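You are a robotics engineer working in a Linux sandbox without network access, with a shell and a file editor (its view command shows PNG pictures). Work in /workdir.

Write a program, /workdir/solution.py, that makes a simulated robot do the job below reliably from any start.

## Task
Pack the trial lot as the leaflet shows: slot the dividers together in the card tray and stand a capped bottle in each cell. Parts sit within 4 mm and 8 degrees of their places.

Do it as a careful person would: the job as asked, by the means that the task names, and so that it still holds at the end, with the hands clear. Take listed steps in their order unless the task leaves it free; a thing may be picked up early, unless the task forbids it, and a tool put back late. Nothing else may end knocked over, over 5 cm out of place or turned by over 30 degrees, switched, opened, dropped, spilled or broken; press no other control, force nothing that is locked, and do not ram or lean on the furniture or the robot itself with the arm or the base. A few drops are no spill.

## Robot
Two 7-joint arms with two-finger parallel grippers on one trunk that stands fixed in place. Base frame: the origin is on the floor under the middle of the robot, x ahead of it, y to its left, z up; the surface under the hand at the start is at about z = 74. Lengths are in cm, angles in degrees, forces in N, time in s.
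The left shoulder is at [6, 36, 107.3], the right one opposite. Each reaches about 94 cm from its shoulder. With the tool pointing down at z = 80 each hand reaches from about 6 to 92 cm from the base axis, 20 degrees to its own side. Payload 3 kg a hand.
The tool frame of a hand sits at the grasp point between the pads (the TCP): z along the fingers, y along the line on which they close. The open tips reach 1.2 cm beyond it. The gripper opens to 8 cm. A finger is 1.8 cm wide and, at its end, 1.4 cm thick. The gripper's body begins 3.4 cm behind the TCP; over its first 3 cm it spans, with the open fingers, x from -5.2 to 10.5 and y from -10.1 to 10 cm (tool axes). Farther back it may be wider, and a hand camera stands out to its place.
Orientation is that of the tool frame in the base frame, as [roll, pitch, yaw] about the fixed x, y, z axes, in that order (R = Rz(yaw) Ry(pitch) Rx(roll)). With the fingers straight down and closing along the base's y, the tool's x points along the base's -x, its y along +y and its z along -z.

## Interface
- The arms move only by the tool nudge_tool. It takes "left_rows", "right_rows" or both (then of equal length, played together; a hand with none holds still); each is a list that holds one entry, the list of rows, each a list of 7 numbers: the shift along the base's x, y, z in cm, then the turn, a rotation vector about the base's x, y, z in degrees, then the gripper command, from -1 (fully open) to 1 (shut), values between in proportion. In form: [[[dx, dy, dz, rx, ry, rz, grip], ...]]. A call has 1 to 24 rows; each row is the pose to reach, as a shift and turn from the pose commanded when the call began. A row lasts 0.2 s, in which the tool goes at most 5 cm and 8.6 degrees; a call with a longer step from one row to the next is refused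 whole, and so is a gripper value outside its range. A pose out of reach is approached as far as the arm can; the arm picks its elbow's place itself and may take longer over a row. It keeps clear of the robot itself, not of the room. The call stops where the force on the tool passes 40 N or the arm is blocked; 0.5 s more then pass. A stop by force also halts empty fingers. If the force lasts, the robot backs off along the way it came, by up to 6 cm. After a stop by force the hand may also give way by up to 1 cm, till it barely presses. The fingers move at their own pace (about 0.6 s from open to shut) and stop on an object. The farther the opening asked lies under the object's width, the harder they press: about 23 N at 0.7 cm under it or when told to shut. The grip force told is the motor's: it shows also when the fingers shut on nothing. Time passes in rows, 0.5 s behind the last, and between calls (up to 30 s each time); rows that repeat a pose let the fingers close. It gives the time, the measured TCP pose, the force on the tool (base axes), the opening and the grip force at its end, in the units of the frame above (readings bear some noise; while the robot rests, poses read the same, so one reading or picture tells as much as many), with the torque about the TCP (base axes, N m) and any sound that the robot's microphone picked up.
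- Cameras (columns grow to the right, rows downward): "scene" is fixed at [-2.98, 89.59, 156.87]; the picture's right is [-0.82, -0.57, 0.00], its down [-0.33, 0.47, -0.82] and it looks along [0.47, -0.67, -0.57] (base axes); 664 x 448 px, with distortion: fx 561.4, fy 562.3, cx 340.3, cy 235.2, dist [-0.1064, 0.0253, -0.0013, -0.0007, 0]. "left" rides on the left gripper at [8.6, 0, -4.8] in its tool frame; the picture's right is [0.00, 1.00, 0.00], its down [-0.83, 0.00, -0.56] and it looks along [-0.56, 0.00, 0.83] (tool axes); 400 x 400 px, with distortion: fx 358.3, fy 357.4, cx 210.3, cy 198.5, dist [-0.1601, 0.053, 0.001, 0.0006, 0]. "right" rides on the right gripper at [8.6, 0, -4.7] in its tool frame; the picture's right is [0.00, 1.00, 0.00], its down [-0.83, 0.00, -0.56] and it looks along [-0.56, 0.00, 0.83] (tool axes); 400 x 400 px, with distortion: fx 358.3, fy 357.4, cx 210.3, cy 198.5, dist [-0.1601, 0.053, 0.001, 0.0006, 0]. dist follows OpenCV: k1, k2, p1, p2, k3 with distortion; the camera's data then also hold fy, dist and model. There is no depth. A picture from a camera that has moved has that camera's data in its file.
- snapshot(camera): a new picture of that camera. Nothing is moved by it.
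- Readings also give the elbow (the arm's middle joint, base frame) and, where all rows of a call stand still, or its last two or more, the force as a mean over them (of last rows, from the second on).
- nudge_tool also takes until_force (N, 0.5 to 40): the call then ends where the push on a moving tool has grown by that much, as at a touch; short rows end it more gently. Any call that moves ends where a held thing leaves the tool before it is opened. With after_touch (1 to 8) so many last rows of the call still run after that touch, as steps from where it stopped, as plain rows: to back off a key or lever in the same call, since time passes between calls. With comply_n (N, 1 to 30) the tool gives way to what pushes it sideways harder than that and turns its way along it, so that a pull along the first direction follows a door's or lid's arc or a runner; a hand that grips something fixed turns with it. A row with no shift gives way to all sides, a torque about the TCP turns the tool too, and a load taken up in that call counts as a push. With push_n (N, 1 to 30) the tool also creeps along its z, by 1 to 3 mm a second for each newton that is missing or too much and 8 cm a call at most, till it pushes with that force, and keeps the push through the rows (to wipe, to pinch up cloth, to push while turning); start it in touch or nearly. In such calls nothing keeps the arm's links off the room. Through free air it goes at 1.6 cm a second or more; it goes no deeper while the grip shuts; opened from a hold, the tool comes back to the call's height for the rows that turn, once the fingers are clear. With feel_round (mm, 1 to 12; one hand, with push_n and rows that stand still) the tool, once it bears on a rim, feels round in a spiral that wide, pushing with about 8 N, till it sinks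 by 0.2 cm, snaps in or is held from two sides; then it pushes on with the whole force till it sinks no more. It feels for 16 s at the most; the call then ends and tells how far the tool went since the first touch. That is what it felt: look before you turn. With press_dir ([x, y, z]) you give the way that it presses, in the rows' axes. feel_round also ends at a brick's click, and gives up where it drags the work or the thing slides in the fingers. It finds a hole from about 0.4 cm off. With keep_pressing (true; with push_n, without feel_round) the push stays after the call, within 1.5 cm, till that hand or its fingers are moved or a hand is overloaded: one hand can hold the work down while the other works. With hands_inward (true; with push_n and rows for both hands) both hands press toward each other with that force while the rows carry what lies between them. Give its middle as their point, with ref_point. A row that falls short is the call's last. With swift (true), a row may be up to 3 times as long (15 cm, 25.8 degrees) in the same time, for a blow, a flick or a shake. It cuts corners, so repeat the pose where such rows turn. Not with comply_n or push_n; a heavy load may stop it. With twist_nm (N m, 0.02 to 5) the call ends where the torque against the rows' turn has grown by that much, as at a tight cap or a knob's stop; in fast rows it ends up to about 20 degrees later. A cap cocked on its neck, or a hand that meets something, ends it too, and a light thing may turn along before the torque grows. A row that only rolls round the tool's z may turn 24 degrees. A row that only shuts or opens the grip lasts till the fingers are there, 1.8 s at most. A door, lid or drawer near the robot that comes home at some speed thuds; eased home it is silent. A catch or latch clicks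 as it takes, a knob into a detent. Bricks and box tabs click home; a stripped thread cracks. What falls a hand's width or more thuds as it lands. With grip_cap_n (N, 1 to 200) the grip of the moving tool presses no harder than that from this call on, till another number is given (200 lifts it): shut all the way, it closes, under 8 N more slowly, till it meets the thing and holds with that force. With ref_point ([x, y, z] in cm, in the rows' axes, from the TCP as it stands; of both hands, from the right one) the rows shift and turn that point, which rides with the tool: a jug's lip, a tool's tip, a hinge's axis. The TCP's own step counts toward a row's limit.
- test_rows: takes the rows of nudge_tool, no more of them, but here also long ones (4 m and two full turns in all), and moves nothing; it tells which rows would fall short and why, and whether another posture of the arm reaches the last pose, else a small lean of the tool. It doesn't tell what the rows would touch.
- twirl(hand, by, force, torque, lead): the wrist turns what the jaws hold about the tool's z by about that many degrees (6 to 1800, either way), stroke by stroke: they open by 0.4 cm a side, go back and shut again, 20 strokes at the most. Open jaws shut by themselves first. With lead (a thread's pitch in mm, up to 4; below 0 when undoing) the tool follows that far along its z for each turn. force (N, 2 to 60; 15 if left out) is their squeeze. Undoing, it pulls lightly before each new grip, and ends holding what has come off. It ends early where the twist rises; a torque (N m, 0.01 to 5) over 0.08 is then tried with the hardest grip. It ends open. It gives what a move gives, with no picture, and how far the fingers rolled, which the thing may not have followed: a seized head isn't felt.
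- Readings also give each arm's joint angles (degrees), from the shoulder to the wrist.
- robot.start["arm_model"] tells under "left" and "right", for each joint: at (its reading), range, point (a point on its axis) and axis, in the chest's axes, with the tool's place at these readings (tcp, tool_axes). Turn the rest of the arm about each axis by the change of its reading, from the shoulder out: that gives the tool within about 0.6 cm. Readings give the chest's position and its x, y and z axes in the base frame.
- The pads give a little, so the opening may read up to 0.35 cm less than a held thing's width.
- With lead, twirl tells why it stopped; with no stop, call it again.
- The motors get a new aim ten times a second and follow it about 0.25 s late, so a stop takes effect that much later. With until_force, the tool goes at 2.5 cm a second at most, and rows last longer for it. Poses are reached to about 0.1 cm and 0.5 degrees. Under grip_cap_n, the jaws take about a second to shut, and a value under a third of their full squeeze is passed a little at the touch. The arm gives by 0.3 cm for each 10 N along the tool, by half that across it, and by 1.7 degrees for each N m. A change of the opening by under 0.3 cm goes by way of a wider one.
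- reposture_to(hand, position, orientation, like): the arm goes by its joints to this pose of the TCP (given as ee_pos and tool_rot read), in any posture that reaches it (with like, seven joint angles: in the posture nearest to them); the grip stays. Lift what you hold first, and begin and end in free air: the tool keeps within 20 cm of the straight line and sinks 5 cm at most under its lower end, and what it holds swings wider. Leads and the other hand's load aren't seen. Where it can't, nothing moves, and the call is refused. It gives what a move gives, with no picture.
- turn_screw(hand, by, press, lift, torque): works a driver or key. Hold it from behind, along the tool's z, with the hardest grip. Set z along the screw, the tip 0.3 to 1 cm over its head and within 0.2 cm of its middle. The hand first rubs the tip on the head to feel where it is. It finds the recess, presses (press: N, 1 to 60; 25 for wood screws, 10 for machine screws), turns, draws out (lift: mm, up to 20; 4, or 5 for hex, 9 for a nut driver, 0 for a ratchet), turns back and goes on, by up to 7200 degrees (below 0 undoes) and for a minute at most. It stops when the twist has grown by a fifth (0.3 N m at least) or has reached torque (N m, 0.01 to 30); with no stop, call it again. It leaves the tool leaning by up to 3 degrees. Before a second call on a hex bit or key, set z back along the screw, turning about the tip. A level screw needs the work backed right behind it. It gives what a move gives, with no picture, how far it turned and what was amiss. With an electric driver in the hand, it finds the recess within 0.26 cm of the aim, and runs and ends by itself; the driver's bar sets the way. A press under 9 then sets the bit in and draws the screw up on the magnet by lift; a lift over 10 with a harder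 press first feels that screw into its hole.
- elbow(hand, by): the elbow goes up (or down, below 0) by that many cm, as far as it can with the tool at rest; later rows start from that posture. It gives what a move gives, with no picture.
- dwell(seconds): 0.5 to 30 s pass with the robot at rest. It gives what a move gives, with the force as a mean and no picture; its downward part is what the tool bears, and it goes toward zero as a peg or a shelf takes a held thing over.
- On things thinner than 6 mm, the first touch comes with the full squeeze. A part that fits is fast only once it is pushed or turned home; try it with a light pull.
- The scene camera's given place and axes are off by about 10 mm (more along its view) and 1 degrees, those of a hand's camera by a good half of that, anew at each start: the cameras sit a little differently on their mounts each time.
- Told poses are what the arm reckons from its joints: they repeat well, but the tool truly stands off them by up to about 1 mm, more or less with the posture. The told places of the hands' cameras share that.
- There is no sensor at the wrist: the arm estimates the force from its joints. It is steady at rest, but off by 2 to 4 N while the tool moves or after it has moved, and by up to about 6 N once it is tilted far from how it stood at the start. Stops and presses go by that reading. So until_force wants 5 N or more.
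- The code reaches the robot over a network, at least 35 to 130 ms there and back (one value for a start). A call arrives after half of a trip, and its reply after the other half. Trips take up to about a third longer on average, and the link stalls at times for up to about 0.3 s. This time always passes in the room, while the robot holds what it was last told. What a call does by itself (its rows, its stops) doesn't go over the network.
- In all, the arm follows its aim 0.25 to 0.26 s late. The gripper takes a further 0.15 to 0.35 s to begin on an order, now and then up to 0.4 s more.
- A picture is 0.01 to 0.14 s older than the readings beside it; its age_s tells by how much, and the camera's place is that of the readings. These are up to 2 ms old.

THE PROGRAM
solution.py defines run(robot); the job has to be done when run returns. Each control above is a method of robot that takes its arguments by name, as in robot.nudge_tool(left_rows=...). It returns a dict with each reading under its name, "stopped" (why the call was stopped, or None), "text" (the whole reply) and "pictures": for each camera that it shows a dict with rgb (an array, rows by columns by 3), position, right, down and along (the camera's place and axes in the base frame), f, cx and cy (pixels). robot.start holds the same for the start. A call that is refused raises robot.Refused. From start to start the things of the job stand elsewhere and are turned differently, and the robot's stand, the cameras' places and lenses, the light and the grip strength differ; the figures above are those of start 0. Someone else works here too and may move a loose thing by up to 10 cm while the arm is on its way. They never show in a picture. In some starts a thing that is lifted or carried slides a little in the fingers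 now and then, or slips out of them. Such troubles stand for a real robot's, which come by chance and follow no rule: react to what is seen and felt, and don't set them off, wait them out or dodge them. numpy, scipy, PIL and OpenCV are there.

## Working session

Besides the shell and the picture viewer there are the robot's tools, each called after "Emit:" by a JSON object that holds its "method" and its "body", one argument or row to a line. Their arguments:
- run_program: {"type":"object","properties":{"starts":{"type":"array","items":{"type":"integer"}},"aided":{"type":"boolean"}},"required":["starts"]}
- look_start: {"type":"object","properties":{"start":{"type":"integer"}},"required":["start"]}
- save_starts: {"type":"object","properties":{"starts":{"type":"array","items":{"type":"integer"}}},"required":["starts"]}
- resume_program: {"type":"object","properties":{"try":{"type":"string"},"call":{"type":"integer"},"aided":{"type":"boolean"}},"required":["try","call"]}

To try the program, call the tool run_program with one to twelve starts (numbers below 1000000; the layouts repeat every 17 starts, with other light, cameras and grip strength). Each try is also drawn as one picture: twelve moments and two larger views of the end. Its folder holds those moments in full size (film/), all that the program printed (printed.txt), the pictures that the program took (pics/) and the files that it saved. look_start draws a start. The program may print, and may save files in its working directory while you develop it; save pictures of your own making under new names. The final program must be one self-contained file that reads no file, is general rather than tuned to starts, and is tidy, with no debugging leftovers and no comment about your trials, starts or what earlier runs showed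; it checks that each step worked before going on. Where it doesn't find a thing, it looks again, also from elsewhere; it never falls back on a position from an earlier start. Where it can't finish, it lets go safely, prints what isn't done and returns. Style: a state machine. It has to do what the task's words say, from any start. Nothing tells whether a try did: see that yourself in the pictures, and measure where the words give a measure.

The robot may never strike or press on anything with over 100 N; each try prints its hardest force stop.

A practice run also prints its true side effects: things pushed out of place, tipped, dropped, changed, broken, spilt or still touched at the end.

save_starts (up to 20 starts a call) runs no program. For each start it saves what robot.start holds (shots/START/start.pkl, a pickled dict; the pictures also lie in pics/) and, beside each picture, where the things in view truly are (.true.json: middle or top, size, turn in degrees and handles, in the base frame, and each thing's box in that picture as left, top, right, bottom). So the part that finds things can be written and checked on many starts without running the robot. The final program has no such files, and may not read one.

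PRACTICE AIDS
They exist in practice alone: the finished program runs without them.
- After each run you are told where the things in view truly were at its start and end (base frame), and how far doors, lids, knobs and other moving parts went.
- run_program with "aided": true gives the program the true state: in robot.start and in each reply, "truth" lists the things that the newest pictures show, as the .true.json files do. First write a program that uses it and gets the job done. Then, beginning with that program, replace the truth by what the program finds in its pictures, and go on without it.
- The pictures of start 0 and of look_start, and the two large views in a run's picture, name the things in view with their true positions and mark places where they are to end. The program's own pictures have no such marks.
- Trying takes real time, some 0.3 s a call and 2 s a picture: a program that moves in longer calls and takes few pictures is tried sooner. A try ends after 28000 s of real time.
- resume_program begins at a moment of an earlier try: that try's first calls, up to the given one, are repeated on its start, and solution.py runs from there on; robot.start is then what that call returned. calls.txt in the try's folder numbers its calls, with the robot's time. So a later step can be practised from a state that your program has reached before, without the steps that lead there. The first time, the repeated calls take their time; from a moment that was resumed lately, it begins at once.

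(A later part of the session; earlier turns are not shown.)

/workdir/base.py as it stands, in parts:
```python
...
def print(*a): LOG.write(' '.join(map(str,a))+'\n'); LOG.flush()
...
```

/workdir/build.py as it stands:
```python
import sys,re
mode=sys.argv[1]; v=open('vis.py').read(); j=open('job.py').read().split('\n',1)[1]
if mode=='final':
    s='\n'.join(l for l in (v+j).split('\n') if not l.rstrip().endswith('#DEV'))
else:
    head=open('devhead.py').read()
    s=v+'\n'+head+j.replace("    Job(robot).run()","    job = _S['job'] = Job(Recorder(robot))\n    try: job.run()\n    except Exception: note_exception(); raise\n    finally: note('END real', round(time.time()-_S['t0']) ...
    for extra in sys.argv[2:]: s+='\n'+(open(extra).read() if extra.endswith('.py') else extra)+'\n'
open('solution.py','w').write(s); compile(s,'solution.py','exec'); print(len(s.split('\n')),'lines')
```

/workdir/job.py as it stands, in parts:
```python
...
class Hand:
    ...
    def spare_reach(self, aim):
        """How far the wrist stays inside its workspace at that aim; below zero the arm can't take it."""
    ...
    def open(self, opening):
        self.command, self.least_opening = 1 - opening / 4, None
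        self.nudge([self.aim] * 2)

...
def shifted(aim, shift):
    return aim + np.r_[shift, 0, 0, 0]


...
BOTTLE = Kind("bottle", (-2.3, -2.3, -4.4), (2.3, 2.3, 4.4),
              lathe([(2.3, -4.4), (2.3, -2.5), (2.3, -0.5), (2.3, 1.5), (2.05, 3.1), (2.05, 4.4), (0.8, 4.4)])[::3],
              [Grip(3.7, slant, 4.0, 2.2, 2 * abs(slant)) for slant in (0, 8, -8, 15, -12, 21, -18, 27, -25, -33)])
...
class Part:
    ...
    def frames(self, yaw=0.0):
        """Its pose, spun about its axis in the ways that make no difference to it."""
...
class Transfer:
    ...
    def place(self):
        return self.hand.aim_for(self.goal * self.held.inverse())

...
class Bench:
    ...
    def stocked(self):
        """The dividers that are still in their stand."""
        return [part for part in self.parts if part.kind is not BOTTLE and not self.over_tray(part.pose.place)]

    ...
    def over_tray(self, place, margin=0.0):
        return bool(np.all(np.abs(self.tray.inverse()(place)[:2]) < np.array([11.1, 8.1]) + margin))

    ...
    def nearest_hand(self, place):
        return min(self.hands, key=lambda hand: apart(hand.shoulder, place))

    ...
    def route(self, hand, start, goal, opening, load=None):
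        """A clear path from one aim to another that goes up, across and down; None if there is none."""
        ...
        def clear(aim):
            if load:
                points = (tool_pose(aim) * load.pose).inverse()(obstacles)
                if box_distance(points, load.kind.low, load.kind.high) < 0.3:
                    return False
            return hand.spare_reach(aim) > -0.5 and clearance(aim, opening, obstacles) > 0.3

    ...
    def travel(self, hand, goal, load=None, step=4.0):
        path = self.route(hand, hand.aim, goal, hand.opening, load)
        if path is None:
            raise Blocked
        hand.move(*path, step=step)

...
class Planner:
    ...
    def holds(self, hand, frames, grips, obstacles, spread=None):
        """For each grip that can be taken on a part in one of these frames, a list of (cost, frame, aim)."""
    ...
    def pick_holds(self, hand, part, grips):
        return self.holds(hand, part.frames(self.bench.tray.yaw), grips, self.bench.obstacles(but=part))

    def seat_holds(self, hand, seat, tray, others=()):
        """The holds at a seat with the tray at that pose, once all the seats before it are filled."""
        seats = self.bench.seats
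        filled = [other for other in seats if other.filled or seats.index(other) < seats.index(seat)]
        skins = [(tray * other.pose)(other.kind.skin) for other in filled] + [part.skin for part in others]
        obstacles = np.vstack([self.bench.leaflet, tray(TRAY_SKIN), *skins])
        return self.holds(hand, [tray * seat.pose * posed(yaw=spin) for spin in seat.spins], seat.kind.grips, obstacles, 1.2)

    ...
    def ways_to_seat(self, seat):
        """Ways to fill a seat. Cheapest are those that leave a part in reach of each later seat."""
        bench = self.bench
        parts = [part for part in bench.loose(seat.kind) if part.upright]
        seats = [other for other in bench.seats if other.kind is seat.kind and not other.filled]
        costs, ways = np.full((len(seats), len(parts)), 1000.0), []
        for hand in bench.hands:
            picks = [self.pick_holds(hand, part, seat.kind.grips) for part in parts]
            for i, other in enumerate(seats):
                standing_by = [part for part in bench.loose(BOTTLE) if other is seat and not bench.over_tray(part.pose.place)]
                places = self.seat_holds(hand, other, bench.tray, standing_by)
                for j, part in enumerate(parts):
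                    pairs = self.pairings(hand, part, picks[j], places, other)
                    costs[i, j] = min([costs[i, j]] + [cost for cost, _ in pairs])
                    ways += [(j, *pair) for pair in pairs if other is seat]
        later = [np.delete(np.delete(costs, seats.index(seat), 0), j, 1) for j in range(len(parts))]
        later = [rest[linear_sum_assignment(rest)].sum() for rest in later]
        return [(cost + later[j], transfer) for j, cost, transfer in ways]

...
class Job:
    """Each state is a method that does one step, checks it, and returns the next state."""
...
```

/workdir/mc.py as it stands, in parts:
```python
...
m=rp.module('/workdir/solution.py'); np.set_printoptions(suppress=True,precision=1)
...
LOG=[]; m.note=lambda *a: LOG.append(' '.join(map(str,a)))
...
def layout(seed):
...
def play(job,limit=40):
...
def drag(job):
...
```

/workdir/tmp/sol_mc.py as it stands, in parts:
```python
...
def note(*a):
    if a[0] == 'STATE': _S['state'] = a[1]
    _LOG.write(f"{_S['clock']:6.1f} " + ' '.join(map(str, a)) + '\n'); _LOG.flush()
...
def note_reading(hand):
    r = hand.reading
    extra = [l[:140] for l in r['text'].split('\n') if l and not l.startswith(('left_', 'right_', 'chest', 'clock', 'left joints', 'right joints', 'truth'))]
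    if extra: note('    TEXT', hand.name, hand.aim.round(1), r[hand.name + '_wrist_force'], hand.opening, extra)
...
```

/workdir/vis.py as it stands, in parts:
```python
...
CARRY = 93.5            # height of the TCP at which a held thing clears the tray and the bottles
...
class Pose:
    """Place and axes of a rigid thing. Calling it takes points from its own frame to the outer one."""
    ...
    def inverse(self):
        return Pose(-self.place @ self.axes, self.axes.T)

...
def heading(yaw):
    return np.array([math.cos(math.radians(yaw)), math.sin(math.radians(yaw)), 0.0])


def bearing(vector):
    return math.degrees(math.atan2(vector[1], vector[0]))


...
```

```bash
cd /workdir && cat summ.py; python3 summ.py 013 | cut -c1-190 | awk '/^==/{n=0} {n++; if(n<30) print}'; cat tmp/mc_full.txt
```

```text
import sys,glob,re
for d in sorted(glob.glob(f'runs/{sys.argv[1]}_start*'), key=lambda d:int(d.split('start')[1])):
    L=open(d+'/log.txt').read().split('\n'); print('==',d, [l for l in L if 'END' in l][-1:] , 'first plan', [l[:6] for l in L if 'PLAN' in l][:1])
    for l in L:
        if re.search(r'SETBACK|Trace|Error|REFUSED|aside|shift|no grip|left the tool|out of reach|heard|search_again|watch \[\(', l) or re.search(r'lowered [1-9]',l) or ('TEXT' in l and 'as much as' not in l): print('  ',l[:200])
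    n=sum('test_rows' in l for l in L); r=sum('  refused' in l for l in L)
    if n or r: print('   test_rows fails',n,'refused',r)
== runs/013_start2 [' 727.7 END real 670 cpu 27 setbacks 1 trouble None'] first plan [' 148.6']
    120.7 shift [-3. -0. -0.] left [80.6 16.  79.6  1.3 -0.   0. ]
    327.8 STATE search_again
    418.9 SETBACK choose there is no room for the fingers
== runs/013_start3 ['1290.0 END real 1065 cpu 73 setbacks 7 trouble None'] first plan [' 271.1']
    195.4 shift [-3.6  1.3 -0. ] left [75.6 10.4 79.6  1.6 -0.   0. ]
    220.3 STATE search_again
    437.1     TEXT left [ 60.8 -22.   91.8 -65.9  -4.1   2. ] [-0.5, 0.0, 0.4] 2.96 ['stopped in row 9 (left hand): the held thing left the tool; the commanded pose is now the measured one']
    437.1 SETBACK find_lost parts keep slipping from the fingers
    451.9   watch [([66.4, -25.5, 76.3], 91, -41, '<err [-0.02 -0.08 -0.07] tilt 90>')] loose 12 packed 0
    467.4     TEXT left [ 55.9 -29.4  93.3 -65.6 -11.8   0.3] [-0.4, -0.1, -0.7] 3.0 ['stopped in row 10 (left hand): the held thing left the tool; the commanded pose is now the measured one
    467.4 SETBACK find_lost parts keep slipping from the fingers
    482.4   watch [([66.4, -25.5, 76.3], 91, -41, '<err [-0.02 -0.08 -0.07] tilt 90>'), ([59.2, -23.7, 76.3], 89, 61, '<err [ 0.05 -0.07 -0.1 ] tilt 90>')] loose 12 packed 0
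    497.5     TEXT left [ 59.5  -9.5  90.1 -43.3  -8.5  -0.2] [0.9, -0.2, -1.8] 2.96 ['stopped in row 7 (left hand): the held thing left the tool; the commanded pose is now the measured one'
    497.5 SETBACK find_lost parts keep slipping from the fingers
    512.5   watch [([66.4, -25.5, 76.3], 91, -41, '<err [-0.02 -0.08 -0.07] tilt 90>'), ([59.2, -23.7, 76.3], 89, 61, '<err [ 0.05 -0.07 -0.1 ] tilt 90>')] loose 11 packed 0
    518.2   watch [([66.4, -25.5, 76.3], 91, -41, '<err [-0.02 -0.08 -0.07] tilt 90>'), ([59.2, -23.7, 76.3], 89, 61, '<err [ 0.05 -0.07 -0.1 ] tilt 90>')] loose 12 packed 0
    689.1     TEXT right [ 77.7   4.3  93.4  46.3 -10.9  -0. ] [-1.4, 0.6, -0.2] 2.98 ['stopped in row 13 (right hand): the held thing left the tool; the commanded pose is now the measured o
    689.1 SETBACK find_lost parts keep slipping from the fingers
    703.8   watch [([66.4, -25.5, 76.3], 91, -41, '<err [-0.02 -0.08 -0.07] tilt 90>'), ([59.2, -23.7, 76.3], 89, 61, '<err [ 0.05 -0.07 -0.1 ] tilt 90>')] loose 6 packed 5
    717.2   watch [([66.4, -25.5, 76.3], 91, -41, '<err [-0.02 -0.08 -0.07] tilt 90>'), ([59.2, -23.7, 76.3], 89, 61, '<err [ 0.05 -0.07 -0.1 ] tilt 90>')] loose 6 packed 5
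    717.2 STATE search_again
    756.7   watch [([77.0, -16.2, 76.3], 89, -88, '<err [ 0.04  0.13 -0.27] tilt 90>'), ([66.3, -25.4, 76.3], 90, -39, '<err [-0.06  0.03 -0.07] tilt 90>')] loose 6 packed 5
    772.1   watch [([77.0, -16.2, 76.3], 89, -88, '<err [ 0.04  0.13 -0.27] tilt 90>'), ([66.3, -25.4, 76.3], 90, -39, '<err [-0.06  0.03 -0.07] tilt 90>')] loose 6 packed 5
    884.2     TEXT right [ 69.1 -39.1  90.8  24.4 -18.   -0.1] [-1.3, 2.7, 0.5] 3.02 ['stopped in row 8 (right hand): the held thing left the tool; the commanded pose is now the measured one
    884.2 SETBACK find_lost parts keep slipping from the fingers
    899.7   watch [([77.0, -16.2, 76.3], 89, -88, '<err [ 0.04  0.13 -0.27] tilt 90>'), ([66.3, -25.4, 76.3], 90, -39, '<err [-0.06  0.03 -0.07] tilt 90>'), ([59.1, -23.5, 76.3], 90, 61, '<e
    899.7 PLAN 13 right bottle aside-stand [-0.3  0.   3.9] [77.3, -20.1, 76.8, -88.0, 33.5, -12.0] [79.9, -16.2, 82.3, 45.0, -55.0, 0.0]
    939.8 PLAN 13 right bottle aside-stand [0.  0.  3.7] [80.1, -16.0, 82.1, 24.4, -0.0, 0.0] [60.1, -46.0, 82.1, 22.5, -0.0, 0.0]
   1010.3     TEXT right [ 69.2 -39.3  92.9  24.3  -7.7  -0.2] [-0.8, 1.6, 2.0] 3.02 ['stopped in row 9 (right hand): the held thing left the tool; the commanded pose is now the measured one
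   1010.3 SETBACK find_lost parts keep slipping from the fingers
   1025.3   watch [([66.3, -25.4, 76.3], 90, -39, '<err [-0.06  0.03 -0.07] tilt 90>'), ([59.1, -23.5, 76.3], 90, 61, '<err [-0.01  0.14 -0.1 ] tilt 90>'), ([65.1, -33.5, 76.2], 89, 126, '<e
   1025.3 PLAN 14 right bottle aside-stand [0.4 0.  3.8] [69.3, -27.7, 76.7, 140.6, -18.4, 12.0] [79.9, -25.7, 82.2, 135.0, 72.0, 0.0]
== runs/013_start6 [' 706.0 END real 640 cpu 23 setbacks 0 trouble None'] first plan [' 128.5']
== runs/013_start8 [' 713.2 END real 653 cpu 23 setbacks 0 trouble None'] first plan [' 123.9']
    306.2 STATE search_again
== runs/013_start9 [' 661.3 END real 596 cpu 22 setbacks 0 trouble None'] first plan [' 121.1']
== runs/013_start10 [' 766.5 END real 694 cpu 25 setbacks 1 trouble None'] first plan [' 127.2']
    521.5 SETBACK find_moved a part is not where it was seen
    538.0 STATE search_again
== runs/013_start14 [' 713.5 END real 634 cpu 34 setbacks 0 trouble None'] first plan [' 180.8']
== runs/013_start15 [' 751.5 END real 674 cpu 26 setbacks 2 trouble None'] first plan [' 126.5']
    362.1 SETBACK find_moved a part is not where it was seen
    452.6     TEXT right [ 87.4 -34.9  93.5  22.9 -12.1  -0.1] [1.2, 0.8, -1.8] 2.98 ['heard: thud']
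    452.6 SETBACK find_lost parts keep slipping from the fingers
    453.4     TEXT right [ 87.4 -34.9  93.5  22.9 -12.1  -0.1] [1.3, 0.8, -1.7] 2.98 ['stopped in row 1 (right hand): the held thing left the tool; the commanded pose is now the measured one
    467.7   watch [([80.9, -37.7, 76.2], 89, -157, '<err [ 0.08  0.01 -0.2 ] tilt 90>')] loose 8 packed 4
    676.3 PLAN 16 right bottle aside-stand [0.  0.  3.7] [77.5, -39.1, 76.2, 22.5, -24.4, 0.0] [54.4, -35.0, 82.1, 0.0, 65.0, 0.0]
36 search_again ['stand shift 3.8'] stand shift 3.8 tray [73.2 -3.5] -19 stand [76.6 27.1] -108 seat 2 left [[70.0, 29.0], [73.0, 28.0], [77.0, 27.0]] 0s
53 search_again []  tray [72.  17.8] 71 stand [84.7 48.3] -123 seat 1 left [[79.0, 52.0], [82.0, 50.0], [85.0, 48.0]] 0s
110 search_again []  tray [74.9 -3.3] 116 stand [75.1 24.5] -107 seat 2 left [[68.0, 27.0], [72.0, 26.0], [75.0, 25.0]] 0s
134 search_again []  tray [74.9 -1.5] 77 stand [72.8 27.3] -100 seat 0 left [[66.0, 29.0], [69.0, 28.0], [73.0, 27.0]] 0s
{('ok', 'stand shift 3.0'): 2, ('search_again', 'stand shift 3.8'): 1, ('ok',): 93, ('search_again',): 3, ('ok', 'stand shift 2.0'): 1}
```

```bash
cd /workdir && awk '$1>=660 && $1<=775' runs/013_start3/log.txt | cut -c1-260; cat dv.py; cat mkres.py; cat rp.py
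```

```text
 661.6     pic 122
 661.6   hold [0.79, 0.43] [0.   0.   0.01] 0.0 <err [-0.18 -0.11  0.07] tilt 1>
 661.6 fit_tray 0.88 83 [-0.12  0.11] -0.49 <err [-0.02  0.17 -0.  ] -1.0>
 661.6 STATE lower
 663.1   entry [ 0.05 -0.09  7.97  0.09 -0.15 -0.37] <err [-0.17 -0.11  0.07] tilt 1>
 668.4   lowered 0.27 [0.04 0.06 0.11 0.03 0.05 0.18]
 668.4 STATE release
 671.8 STATE check_seat
 671.8     pic 123
 671.8 fit_tray 0.85 117 [ 0.07 -0.01] 0.35 <err [-0.05  0.16 -0.  ] -0.7>
 671.8   sitting [0.97, 0.3, 0.41] 58 [ 0.02  0.08 -0.  ] 0.0 0.0 <true [ 0.13  0.13 -0.  ] tilt 0>
 671.8 STATE choose
 671.8 PLAN 10 right bottle seat [0.  0.  3.7] [73.9, -23.4, 82.2, 46.3, -13.1, 0.2] [77.7, 4.1, 82.7, 46.3, -12.0, 0.0]
 671.8 STATE approach
 676.9     pic 124
 676.9   sight [0.97, 0.97] False [-0.14  0.17 -0.01] 1.9 <err [-0.05  0.06 -0.02] tilt 2>
 678.7     pic 125
 678.7   sight [0.76, 0.76] False [ 0.01 -0.02  0.02] 1.9 <err [-0.04  0.04  0.  ] tilt 2>
 678.7 STATE grasp
 683.3   gripped 3.99 [-0.01  0.    0.   -0.15  0.19 -0.15]
 683.3 STATE lift
 685.9     pic 126
 685.9   hold [0.94, 0.38] [-0.07  0.03  0.07] 0.6 <err [-0.11  0.01  0.1 ] tilt 2>
 685.9 STATE carry
 689.1     TEXT right [ 77.7   4.3  93.4  46.3 -10.9  -0. ] [-1.4, 0.6, -0.2] 2.98 ['stopped in row 13 (right hand): the held thing left the tool; the commanded pose is now the measured one']
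 689.1 SETBACK find_lost parts keep slipping from the fingers
 689.1 STATE find_lost
 696.9     pic 127
 699.8     pic 128
 703.8     pic 129
 703.8   watch [([66.4, -25.5, 76.3], 91, -41, '<err [-0.02 -0.08 -0.07] tilt 90>'), ([59.2, -23.7, 76.3], 89, 61, '<err [ 0.05 -0.07 -0.1 ] tilt 90>')] loose 6 packed 5
 703.8 STATE check_tray
 714.4     pic 130
 717.2     pic 131
 717.2 fit_tray 0.89 1144 [ 0.1  -0.02] 0.44 <err [ 0.05 -0.01 -0.  ] -0.3>
 717.2   sitting [0.12, 0.09, 0.09] 14 [-0.07  0.2  -0.26] 0.0 0.0 <true [-0.02  5.21 -0.  ] tilt 0>
 717.2   sitting [0.15, 0.11, 0.12] 18 [-0.17  0.11 -0.46] 0.0 0.0 <true [-0.08  5.39 -0.  ] tilt 0>
 717.2   sitting [0.14, 0.09, 0.14] 17 [-0.24 -0.25  1.35] 0.0 0.0 <true [ 0.07  5.37 -0.  ] tilt 0>
 717.2   sitting [0.11, 0.16, 0.16] 19 [-0.14 -0.08  1.31] 0.0 0.0 <true [-0.05  5.38 -0.  ] tilt 0>
 717.2   sitting [0.16, 0.03, 0.03] 19 [-0.23  0.09 -0.84] 0.0 0.0 <true [ 5.19  5.57 -0.  ] tilt 0>
 717.2   sitting [0.19, 0.12, 0.12] 22 [-0.19 -0.05 -0.36] 0.0 0.0 <true [-0.26 10.65 -0.  ] tilt 0>
 717.2   sitting [0.17, 0.15, 0.15] 20 [ 0.08  0.06 -0.06] 0.0 0.0 <true [-0.11 10.63 -0.  ] tilt 0>
 717.2   watch [([66.4, -25.5, 76.3], 91, -41, '<err [-0.02 -0.08 -0.07] tilt 90>'), ([59.2, -23.7, 76.3], 89, 61, '<err [ 0.05 -0.07 -0.1 ] tilt 90>')] loose 6 packed 5
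 717.2 STATE draw_near
 717.2 STATE choose
 717.2 STATE search_again
 723.2     pic 132
 726.0     pic 133
 728.9     pic 134
 731.7     pic 135
 734.3     pic 136
 737.1     pic 137
 742.8     pic 138
 745.6     pic 139
 748.4     pic 140
 751.2     pic 141
 753.8     pic 142
 756.7     pic 143
 756.7   watch [([77.0, -16.2, 76.3], 89, -88, '<err [ 0.04  0.13 -0.27] tilt 90>'), ([66.3, -25.4, 76.3], 90, -39, '<err [-0.06  0.03 -0.07] tilt 90>')] loose 6 packed 5
 756.7 STATE check_tray
 769.3     pic 144
 772.1     pic 145
 772.1 fit_tray 0.9 1159 [ 0.14 -0.  ] 0.03 <err [ 0.05 -0.01 -0.  ] -0.2>
 772.1   sitting [0.12, 0.13, 0.1] 16 [-0.08 -0.37  0.86] 0.0 0.0 <true [-0.02  5.21 -0.  ] tilt 0>
 772.1   sitting [0.16, 0.13, 0.13] 19 [-0.17  0.11 -0.47] 0.0 0.0 <true [-0.08  5.39 -0.  ] tilt 0>
 772.1   sitting [0.14, 0.11, 0.15] 18 [-0.21 -0.25  1.42] 0.0 0.0 <true [ 0.07  5.37 -0.  ] tilt 0>
 772.1   sitting [0.1, 0.11, 0.11] 13 [-0.03  0.04  1.31] 0.0 0.0 <true [-0.05  5.38 -0.  ] tilt 0>
 772.1   sitting [0.18, 0.02, 0.03] 22 [-0.21  0.16 -0.83] 0.0 0.0 <true [ 5.19  5.57 -0.  ] tilt 0>
 772.1   sitting [0.17, 0.12, 0.11] 21 [-0.2  -0.06 -0.37] 0.0 0.0 <true [-0.26 10.65 -0.  ] tilt 0>
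 772.1   sitting [0.14, 0.14, 0.14] 17 [0.06 0.05 0.02] 0.0 0.0 <true [-0.11 10.63 -0.  ] tilt 0>
 772.1   watch [([77.0, -16.2, 76.3], 89, -88, '<err [ 0.04  0.13 -0.27] tilt 90>'), ([66.3, -25.4, 76.3], 90, -39, '<err [-0.06  0.03 -0.07] tilt 90>')] loose 6 packed 5
 772.1 STATE draw_near
 772.1 STATE choose
import cv2, numpy as np
def draw(m, view, outline=None, pose=None, scale=2, reach=2, extra=()):
    im = cv2.resize(view.rgb[..., ::-1], None, fx=scale, fy=scale, interpolation=cv2.INTER_CUBIC)
    for o, p in ([(outline, pose)] if outline else []) + list(extra):
        pts, nor, ch = o(view, p)
        if not len(pts): continue
        sh, w, _ = m.match_edges(view, pts, nor, ch, reach)
        for q, s, ww in zip(view.project(pts), sh, w):
            c = (0, 255, 0) if ww > 0.5 and abs(s) < 1.4 else (0, 255, 255) if ww > 0.1 and abs(s) < 1.4 else (0, 0, 255)
            cv2.circle(im, tuple(int(round((v + 0.5) * scale - 0.5)) for v in q), 1, c, -1)
    return im
def view_at(m, job, t, k=None):
    """the last snapshot at or before call k"""
    k = t.k if k is None else k
    i = max(i for i in range(k) if t.calls[i][0] == 'snapshot'); name = t.calls[i][1]['camera']
    r = [c[2] for c in t.calls[:i] if isinstance(c[2], dict) and name + '_ee_pos' in c[2]][-1]
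    hand = [h for h in job.bench.hands if h.name == name][0]
    tool = m.Pose(r[name + '_ee_pos'], m.Rotation.from_euler('xyz', r[name + '_tool_rot'], degrees=True).as_matrix())
    v = m.View(t.calls[i][2]['pictures'][name], hand.camera, tool, r[name + '_opening']); v.tool = tool
    return v
def views_of(m, job, calls, upto):
    class T: pass
    t = T(); t.calls = calls
    return [view_at(m, job, t, i + 1) for i in range(min(upto, len(calls))) if calls[i][0] == 'snapshot']
def sheet(ims, cols, path, size=None):
    if size: ims = [cv2.resize(i, (size, size), interpolation=cv2.INTER_AREA) for i in ims]
    ims = list(ims) + [np.zeros_like(ims[0])] * (-len(ims) % cols)
    cv2.imwrite(path, np.vstack([np.hstack(ims[k:k + cols]) for k in range(0, len(ims), cols)]))
"""python3 mkres.py RUN CLOCK STATE [extra.py ...]: dev build that resumes the pickled Job; prints the call to resume at"""
import sys, base64, zlib, subprocess, rp
run, clock, name = sys.argv[1], float(sys.argv[2]), sys.argv[3]
s = [s for s in rp.states(run) if s[1] <= clock + 0.05 and s[2] == name][-1]
code = f'''
import base64, zlib
_BLOB = {base64.b64encode(zlib.compress(s[3]))!r}
def _thaw(rec):
    class U(pickle.Unpickler):
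        def persistent_load(s, p): return rec if p == 'robot' else None if p == 'view' else globals()[p[6:]] if p.startswith('class ') else dict(DIVIDERS, bottle=BOTTLE)[p.split()[1]]
    job = U(io.BytesIO(zlib.decompress(base64.b64decode(_BLOB)))).load(); _S['job'] = job
    for k in ('drags', 'setbacks', 'moves'): setattr(job, k, 0)
    for h in job.bench.hands: h.rest = np.array([34.0, 58.0 * h.side, 106.0, 0, 0, 0])
    return job
def main(job):
    job.survey = job.{name}; job.run()
def run(robot):
    job = _thaw(Recorder(robot))
    try: main(job)
    except Exception: note_exception(); raise
    finally: note('END real', round(time.time()-_S['t0']), 'setbacks', job.setbacks, 'trouble', job.trouble)
'''
open('tmp/res_head.py', 'w').write(code)
subprocess.run(['python3', 'build.py', 'dev', 'tmp/res_head.py', *sys.argv[4:]])
print('resume', run, 'call', s[0], 'clock', s[1])
"""offline replay of a tape"""
import pickle, os, sys, types, importlib.util, tempfile, numpy as np
class Stop(BaseException): pass
class Refused(Exception): pass
def load_tape(run):
    f = open(f'/workdir/runs/{run}/tape.pkl', 'rb'); start = pickle.load(f); calls = []
    while True:
        try: calls.append(pickle.load(f))
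        except Exception: break
    return start, calls
def module(path):
    cwd = os.getcwd(); os.makedirs('/workdir/tmp/rp', exist_ok=True); os.chdir('/workdir/tmp/rp')
    spec = importlib.util.spec_from_file_location('sol', path); m = importlib.util.module_from_spec(spec); sys.modules['sol'] = m; spec.loader.exec_module(m)
    os.chdir(cwd); return m
class Tape:
    Refused = Refused
    def __init__(s, run, until=10**9, skip_tests=False):
        s.start, s.calls = load_tape(run); s.k = 0; s.until = until; s.skip_tests = skip_tests
    def __getattr__(s, name):
        def call(**kw):
            if s.skip_tests:
                if name == 'test_rows': return dict(text='every row is in reach')
                while s.k < len(s.calls) and s.calls[s.k][0] == 'test_rows': s.k += 1
            if s.k >= min(s.until, len(s.calls)): raise Stop('end')
            n, k, r = s.calls[s.k]
            if n != name: raise Stop(f'diverged at {s.k}: {name} vs {n}')
            s.k += 1
            if isinstance(r, str): raise Refused(r)
            return r
        return call
def replay(run, until=10**9, path=None, clock=None):
    m = module(path or f'/workdir/runs/{run}/solution.py'); t = Tape(run, until)
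    if clock is not None: t.until = next(i for i, c in enumerate(t.calls) if isinstance(c[2], dict) and c[2].get('clock', 0) > clock + 0.05)
    cwd = os.getcwd(); os.chdir('/workdir/tmp/rp')
    m.pickle = types.SimpleNamespace(dump=lambda *a: None, dumps=pickle.dumps, loads=pickle.loads)
    try: m.run(t)
    except Stop as e: print('stop:', e, 'call', t.k)
    os.chdir(cwd)
    return m, m._S['job'], t

import io
def states(run):
    f = open(f'/workdir/runs/{run}/states.pkl', 'rb'); out = []
    while True:
        try: out.append(pickle.load(f))
        except Exception: return out
class Yes:
    Refused = Refused
    def test_rows(s, **k): return dict(text='every row is in reach')
def thaw(m, blob, robot=None):
    robot = robot or Yes()
    class U(pickle.Unpickler):
        def persistent_load(s, p): return robot if p == 'robot' else None if p == 'view' else getattr(m, p[6:]) if p.startswith('class ') else dict(m.DIVIDERS, bottle=m.BOTTLE)[p.split()[1]]
        def find_class(s, mod, name): return getattr(m, name) if hasattr(m, name) and not mod.startswith(('numpy', 'scipy', 'builtins', 'copyreg')) else super().find_class(mod, name)
    job = U(io.BytesIO(blob)).load(); m._S['job'] = job; return job
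def state_at(m, run, clock, name=None, robot=None):
    s = [s for s in states(run) if s[1] <= clock + 0.05 and (name is None or s[2] == name)][-1]
    return thaw(m, s[3], robot), s
```

View /workdir/runs/013_start3/film.png

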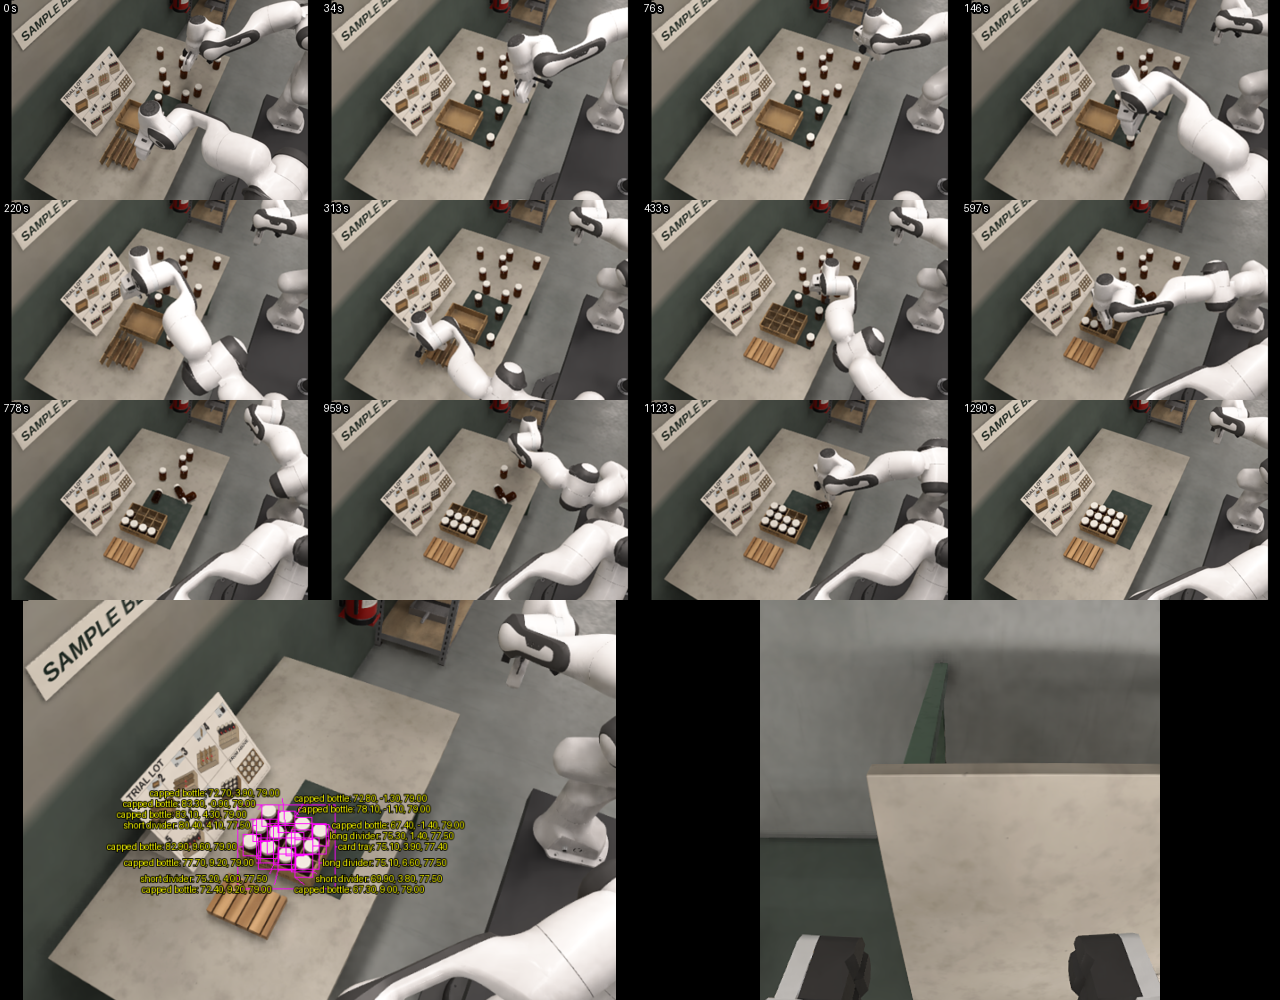

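```bash
cd /workdir && cat mc.py
```

```text
"""offline planner test on made-up layouts: python3 mc.py full|drop FIRST COUNT"""
import sys,time; sys.path.insert(0,'/workdir')
import rp, numpy as np
from scipy.spatial import KDTree
m=rp.module('/workdir/solution.py'); np.set_printoptions(suppress=True,precision=1)
BLOB=[s for s in rp.states('011_start12') if s[2]=='draw_tray_near'][-1][3]
LOG=[]; m.note=lambda *a: LOG.append(' '.join(map(str,a)))
def put(h,aim):
    h.reading=dict(h.reading); t=m.tool_pose(aim); h.reading[h.name+'_ee_pos']=t.place; h.reading[h.name+'_tool_rot']=m.Rotation.from_matrix(t.axes).as_euler('xyz',degrees=True)
m.Hand.move=lambda h,*p,**k: put(h,p[-1])
m.Hand.can_follow=lambda h,path: all(h.spare_reach(a)>-0.5 for a in path)
def leaflet(pose,margin=1.0):
    heights,half=np.arange(0,27.5,1.5),21+margin
    return pose([(0.577*z-margin,y,z) for z in heights for y in np.linspace(-half,half,30)]+[(x,y,z) for z in heights for y in (-half,half) for x in np.arange(0.577*z,16,1.5)])
def layout(seed):
    r=np.random.default_rng(seed); U=r.uniform
    job=rp.thaw(m,BLOB); fresh=m.Job.__new__(m.Job)
    job.drags=job.searches=job.moves=job.setbacks=0; b=job.bench
    for h in b.hands: h.rest=np.array([34.,58*h.side,106,0,0,0]); put(h,h.rest)
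    while True:
        x0=r.choice([U(27,47),U(33,41)]); foot=x0+U(45,49); ty=U(-10,18)
        L=leaflet(m.posed((foot,ty+U(-13,8),74),U(-8,10)))
        b.tray=m.posed((x0+U(18,34),ty,m.RIM),r.choice([0,90])+np.clip(r.normal(0,14),-35,35))
        b.stand=m.posed((b.tray.place[0]+U(-10,13),ty+U(21,34),80.62),U(-126,-54))
        div=[m.Part(m.DIVIDERS[n],b.stand*s) for n,s in m.STAND]; D=np.vstack([p.skin for p in div]); T=b.tray(m.TRAY_SKIN); Lf=L[L[:,2]<80]
        dist=lambda a,c: KDTree(a[:,:2]).query(c[:,:2])[0].min()
        if dist(D,T)>3 and dist(T,Lf)>3.5 and dist(D,Lf)>3 and D[:,0].min()>x0+2: break
    b.leaflet=L; b.parts=div; fixed=np.vstack([D,T,L[L[:,2]<84]]); pts=[]
    while len(pts)<12:
        p=np.array([x0+U(5,50),ty+r.choice([U(-58,-12),U(-58,-12),U(-40,8)]),78.4])
        inside=p[0]>foot-3 and L[:,1].min()-3<p[1]
        if b.over_tray(p) or inside or dist(fixed,p[None])<4.8 or np.hypot(p[0]-6,p[1]+36)>85 or any(m.apart(p,q)<7.9 for q in pts): continue
        pts.append(p)
    b.parts+=[m.Part(m.BOTTLE,m.Pose(p)) for p in pts]; b.seats=m.leaflet_seats(b.tray)
    b.footholds=list(b.tray(m.TRAY_SOLID))+[b.stand.place]+pts+list(L[L[:,2]<75]); job.x0=x0
    return job,r
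def play(job,limit=40):
    b=job.bench; extra=[]; job.sought=0
    for _ in range(limit):
        st=job.choose().__name__
        if st=='inspect': return 'ok',extra
        if st=='approach':
            t=job.transfer; t.part.pose=t.goal; put(t.hand,m.raised(t.place,m.CARRY))
            if t.seat: t.seat.filled=True; b.parts.remove(t.part)
            else: extra.append('stand' if t.goal.lean<9 else 'lay')
        elif st=='shove':
            h,s,e=job.stroke; p=job.last; d=(e-s)[:3]; way=d/np.linalg.norm(d); p.pose=m.Pose(e[:3]*(1,1,0)+way*5.6+(0,0,76.35),p.pose.axes); b.parts.append(p); extra.append('shove')
        else: return st,extra
    return 'loop',extra
def drag(job):
    b=job.bench; out=''
    d=job.planner.tray_drag()
    if d: b.tray=m.Pose(d[2])*b.tray; out+=f'tray shift {np.linalg.norm(d[2]):.1f} '
    d=job.planner.stand_drag()
    if d:
        b.stand=m.Pose(d[2])*b.stand; out+=f'stand shift {np.linalg.norm(d[2]):.1f}'
        for p in b.stocked(): p.pose=m.Pose(d[2])*p.pose
    return out
def dropped(seed):
    job,r=layout(seed); b=job.bench; drag(job); bottles=b.loose(m.BOTTLE); src=bottles[r.integers(12)].pose.place; b.parts=[]
    for s in b.seats[:-1]: s.filled=True
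    tree=KDTree(b.obstacles()); 
    while True:
        yaw=r.uniform(0,360); p=m.Part(m.BOTTLE,m.posed((src[0],src[1],76.35)+m.heading(yaw)*r.uniform(-6,6)+m.heading(yaw+90)*r.uniform(-3,3),yaw,90))
        free=lambda q: tree.query(q.skin)[0].min()>0.5 and not b.over_tray(q.pose.place) and tree.query(q.pose.place)[0]>2.4
        if free(p): break
    way=m.heading(yaw+r.choice([90,-90]))
    for _ in range(int(r.uniform(0,18)*2)):
        q=m.Part(m.BOTTLE,m.Pose(p.pose.place+0.5*way,p.pose.axes))
        if not free(q) or not job.x0+1<q.pose.place[0]<job.x0+62: break
        p=q
    b.parts=[p]; job.last=p; return job,p
if __name__=='__main__':
  mode,first,count=sys.argv[1],int(sys.argv[2]),int(sys.argv[3]); tally={}
  for seed in range(first,first+count):
    t0=time.time(); LOG.clear()
    if mode=='full':
        job,r=layout(seed); b=job.bench; d=drag(job); res,extra=play(job); extra=[d]*bool(d)+extra
        info=f"{d} tray {b.tray.place[:2]} {m.wrapped(b.tray.yaw):.0f} stand {b.stand.place[:2]} {m.wrapped(b.stand.yaw):.0f} seat {sum(s.filled for s in b.seats)} left {[p.pose.place[:2].round().tolist() for p in b.parts][:3]}"
    else:
        job,p=dropped(seed); b=job.bench; gap=lambda pts: KDTree(pts).query(p.skin)[0].min()
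        info=f"at {p.pose.place[:2]} dir {m.bearing(p.pose.axes[:,2]):.0f} tray gap {gap(b.tray(m.TRAY_SKIN)):.1f} leaflet gap {gap(b.leaflet):.1f}"; res,extra=play(job,8)
    key=(res,*extra[:3]); tally[key]=tally.get(key,0)+1
    if res!='ok': print(seed,res,extra[:5],info,f'{time.time()-t0:.0f}s',flush=True)
  print(tally)
```

```bash
cd /workdir && cat > tmp/mcdbg.py <<'EOF'
import sys; sys.path.insert(0,'/workdir')
from mc import *
import cv2
ims=[]
for seed in (36,53,110,134):
    job,r=layout(seed); b=job.bench; d=drag(job); LOG.clear(); res,extra=play(job)
    seat=next(s for s in b.seats if not s.filled)
    print(seed,res,d,'seat',b.seats.index(seat),[l for l in LOG if 'refused' in l][:4])
    for h in b.hands:
        print('  ',h.name,'seat holds',len(job.planner.seat_holds(h,seat,b.tray)),'picks',[len(job.planner.pick_holds(h,p,p.kind.grips)) for p in b.stocked()], 'no obst',[len(job.planner.holds(h,p.frames(),p.kind.grips,np.zeros((0,3)))) for p in b.stocked()])
    im=np.full((500,500,3),255,np.uint8)
    f=lambda p:(int(250-p[1]*4),int(560-p[0]*5))
    f=lambda p:(int(280-p[1]*4),int(520-p[0]*4))
    for p in b.leaflet: cv2.circle(im,f(p),1,(200,int(p[2]-74)*8,0),-1)
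    for p in b.tray(m.TRAY_SKIN): cv2.circle(im,f(p),1,(0,0,200),-1)
    for q in b.parts:
        for p in q.skin: cv2.circle(im,f(p),1,(0,120,0),-1)
    cv2.putText(im,str(seed),(10,20),0,0.7,(0,0,0))
    ims.append(im)
cv2.imwrite('tmp/mcdbg.png',np.vstack([np.hstack(ims[:2]),np.hstack(ims[2:])]))
EOF
python3 tmp/mcdbg.py
```

```text
36 search_again stand shift 3.8 seat 2 []
   left seat holds 0 picks [9, 9, 9] no obst [14, 14, 14]
   right seat holds 6 picks [0, 0, 0] no obst [0, 0, 0]
53 search_again  seat 1 []
   left seat holds 12 picks [9, 9, 7, 0] no obst [14, 14, 12, 0]
   right seat holds 0 picks [0, 0, 0, 0] no obst [0, 0, 0, 0]
110 search_again  seat 2 []
   left seat holds 0 picks [9, 9, 9] no obst [14, 14, 14]
   right seat holds 12 picks [0, 0, 0] no obst [0, 0, 0]
134 search_again  seat 0 []
   left seat holds 0 picks [9, 9, 7, 7, 7] no obst [14, 14, 14, 14, 14]
   right seat holds 5 picks [0, 0, 0, 0, 0] no obst [0, 0, 0, 0, 0]
```

View /workdir/tmp/mcdbg.png

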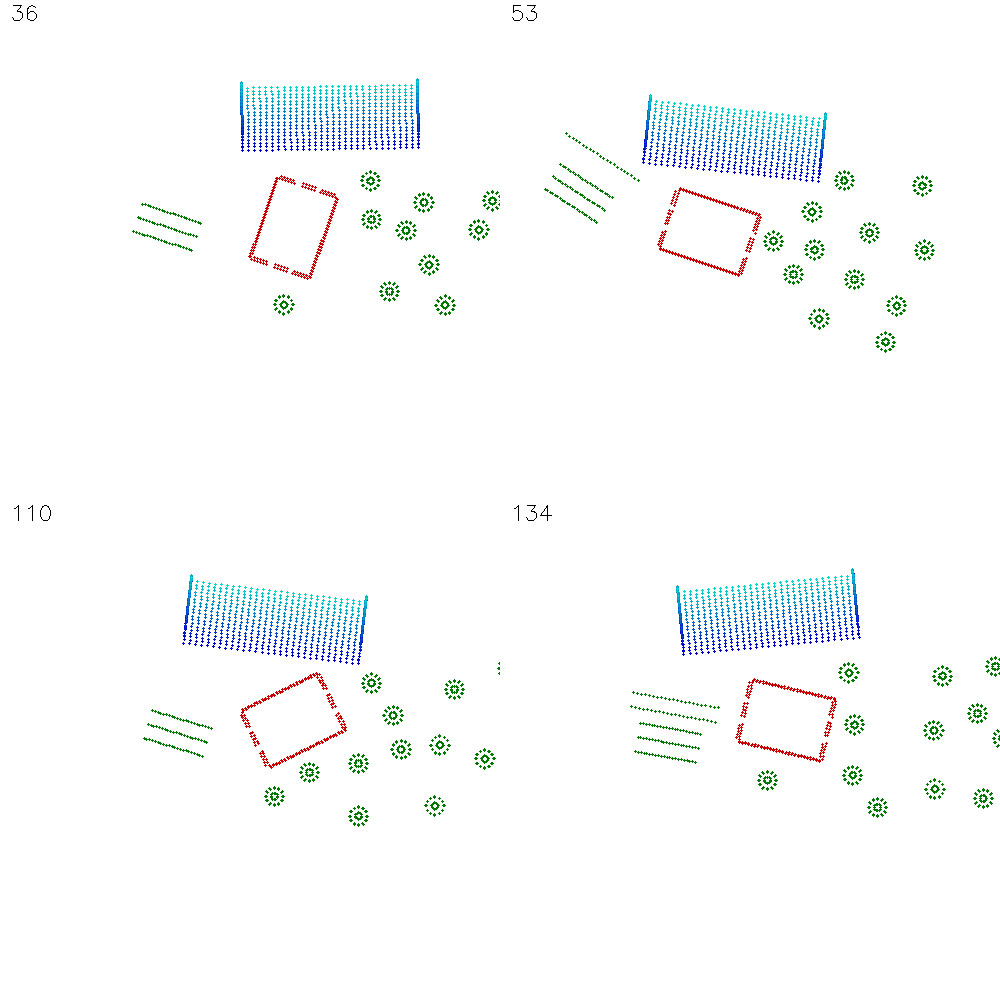

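```bash
cd /workdir && cp job.py tmp/job_v3.py && cp vis.py tmp/vis_v3.py && python3 - <<'EOF'
s=open('job.py').read()
old='''        bench = self.bench

        def in_reach(shift):
            tray = Pose(shift) * bench.tray
            return all(seat.filled or any(self.seat_holds(hand, seat, tray) for hand in bench.hands) for seat in bench.seats)
'''
new='''        bench = self.bench
        fetcher = bench.nearest_hand(bench.stand.place)

        def in_reach(shift):
            tray = Pose(shift) * bench.tray
            return all(any(self.seat_holds(hand, seat, tray) for hand in (bench.hands if seat.kind is BOTTLE else [fetcher]))
                       for seat in bench.seats if not seat.filled)
'''
assert old in s
open('job.py','w').write(s.replace(old,new))
EOF
python3 build.py dev && python3 tmp/mcdbg.py
cat > tmp/inj_drop.py <<'EOF'
# test only: lets bottles go over the tray
_carry = Job.carry
_I = dict(rng=None, drops=0)
def _drop(self):
    t, bench, r = self.transfer, self.bench, _I['rng']; hand = t.hand
    for _ in range(200):
        target = bench.tray((r.uniform(-10.5, 10.5), r.uniform(-7.5, 7.5), 0))
        aim = np.r_[target[:2], CARRY, t.place[3:]]
        way = heading(bearing(aim - hand.aim)) * (r.random() < 0.7)
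        if hand.spare_reach(shifted(aim, 4 * way)) > 0.3 and bench.route(hand, hand.aim, shifted(aim, -9 * way), 4.0, t.load): break
    bench.travel(hand, shifted(aim, -9 * way), t.load, step=3.0)
    rows = hand.rows([shifted(aim, k * way) for k in (-6, -3, 0, 3, 4, 4, 4)])
    for row in rows[hand.name + '_rows'][0][1:]: row[6] = 0.0 if False else 1 - 5.0 / 4
    hand.command, hand.least_opening = 1 - 5.0 / 4, None
    hand.reading = hand.robot.nudge_tool(**rows); note_reading(hand)
    note('INJECT drop', bench.tray.inverse()(target).round(1), way.round(1))
    _I['drops'] += 1
    raise Lost
def carry(self):
    t = self.transfer
    if _I['rng'] is None:
        _I['rng'] = np.random.default_rng(int(np.asarray(self.robot.start['pictures']['scene']['rgb'], int).sum()) % 100000)
        _I['at'] = _I['plan'](_I['rng'])
    packed = sum(s.filled for s in self.bench.seats[5:])
    if t.part.kind is BOTTLE and t.seat and _I['at'] and packed >= _I['at'][0] and not self.bench.over_tray(t.origin.place):
        _I['at'].pop(0); _drop(self)
    return _carry(self)
Job.carry = carry
EOF
cat > tmp/inj_collect.py <<'EOF'
_I['plan'] = lambda r: [int(r.integers(0, 8))] * 4
_choose = Job.choose
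def choose(self):
    self.sought = 12
    for t in _S['truth'] or []:
        if _I['drops'] and 'bottle' in t['name'] and (t['tilt'] > 5 or t['centre'][2] > 79.3): note('TRUE', self.bench.tray.inverse()(t['centre']).round(1), t)
    return self.finish if _I['drops'] >= 4 else _choose(self)
Job.choose = choose
EOF
python3 build.py dev tmp/inj_drop.py tmp/inj_collect.py
```

```text
1680 lines
1720 linesTraceback (most recent call last):
  File "/workdir/tmp/mcdbg.py", line 7, in <module>
    seat=next(s for s in b.seats if not s.filled)
StopIteration
```

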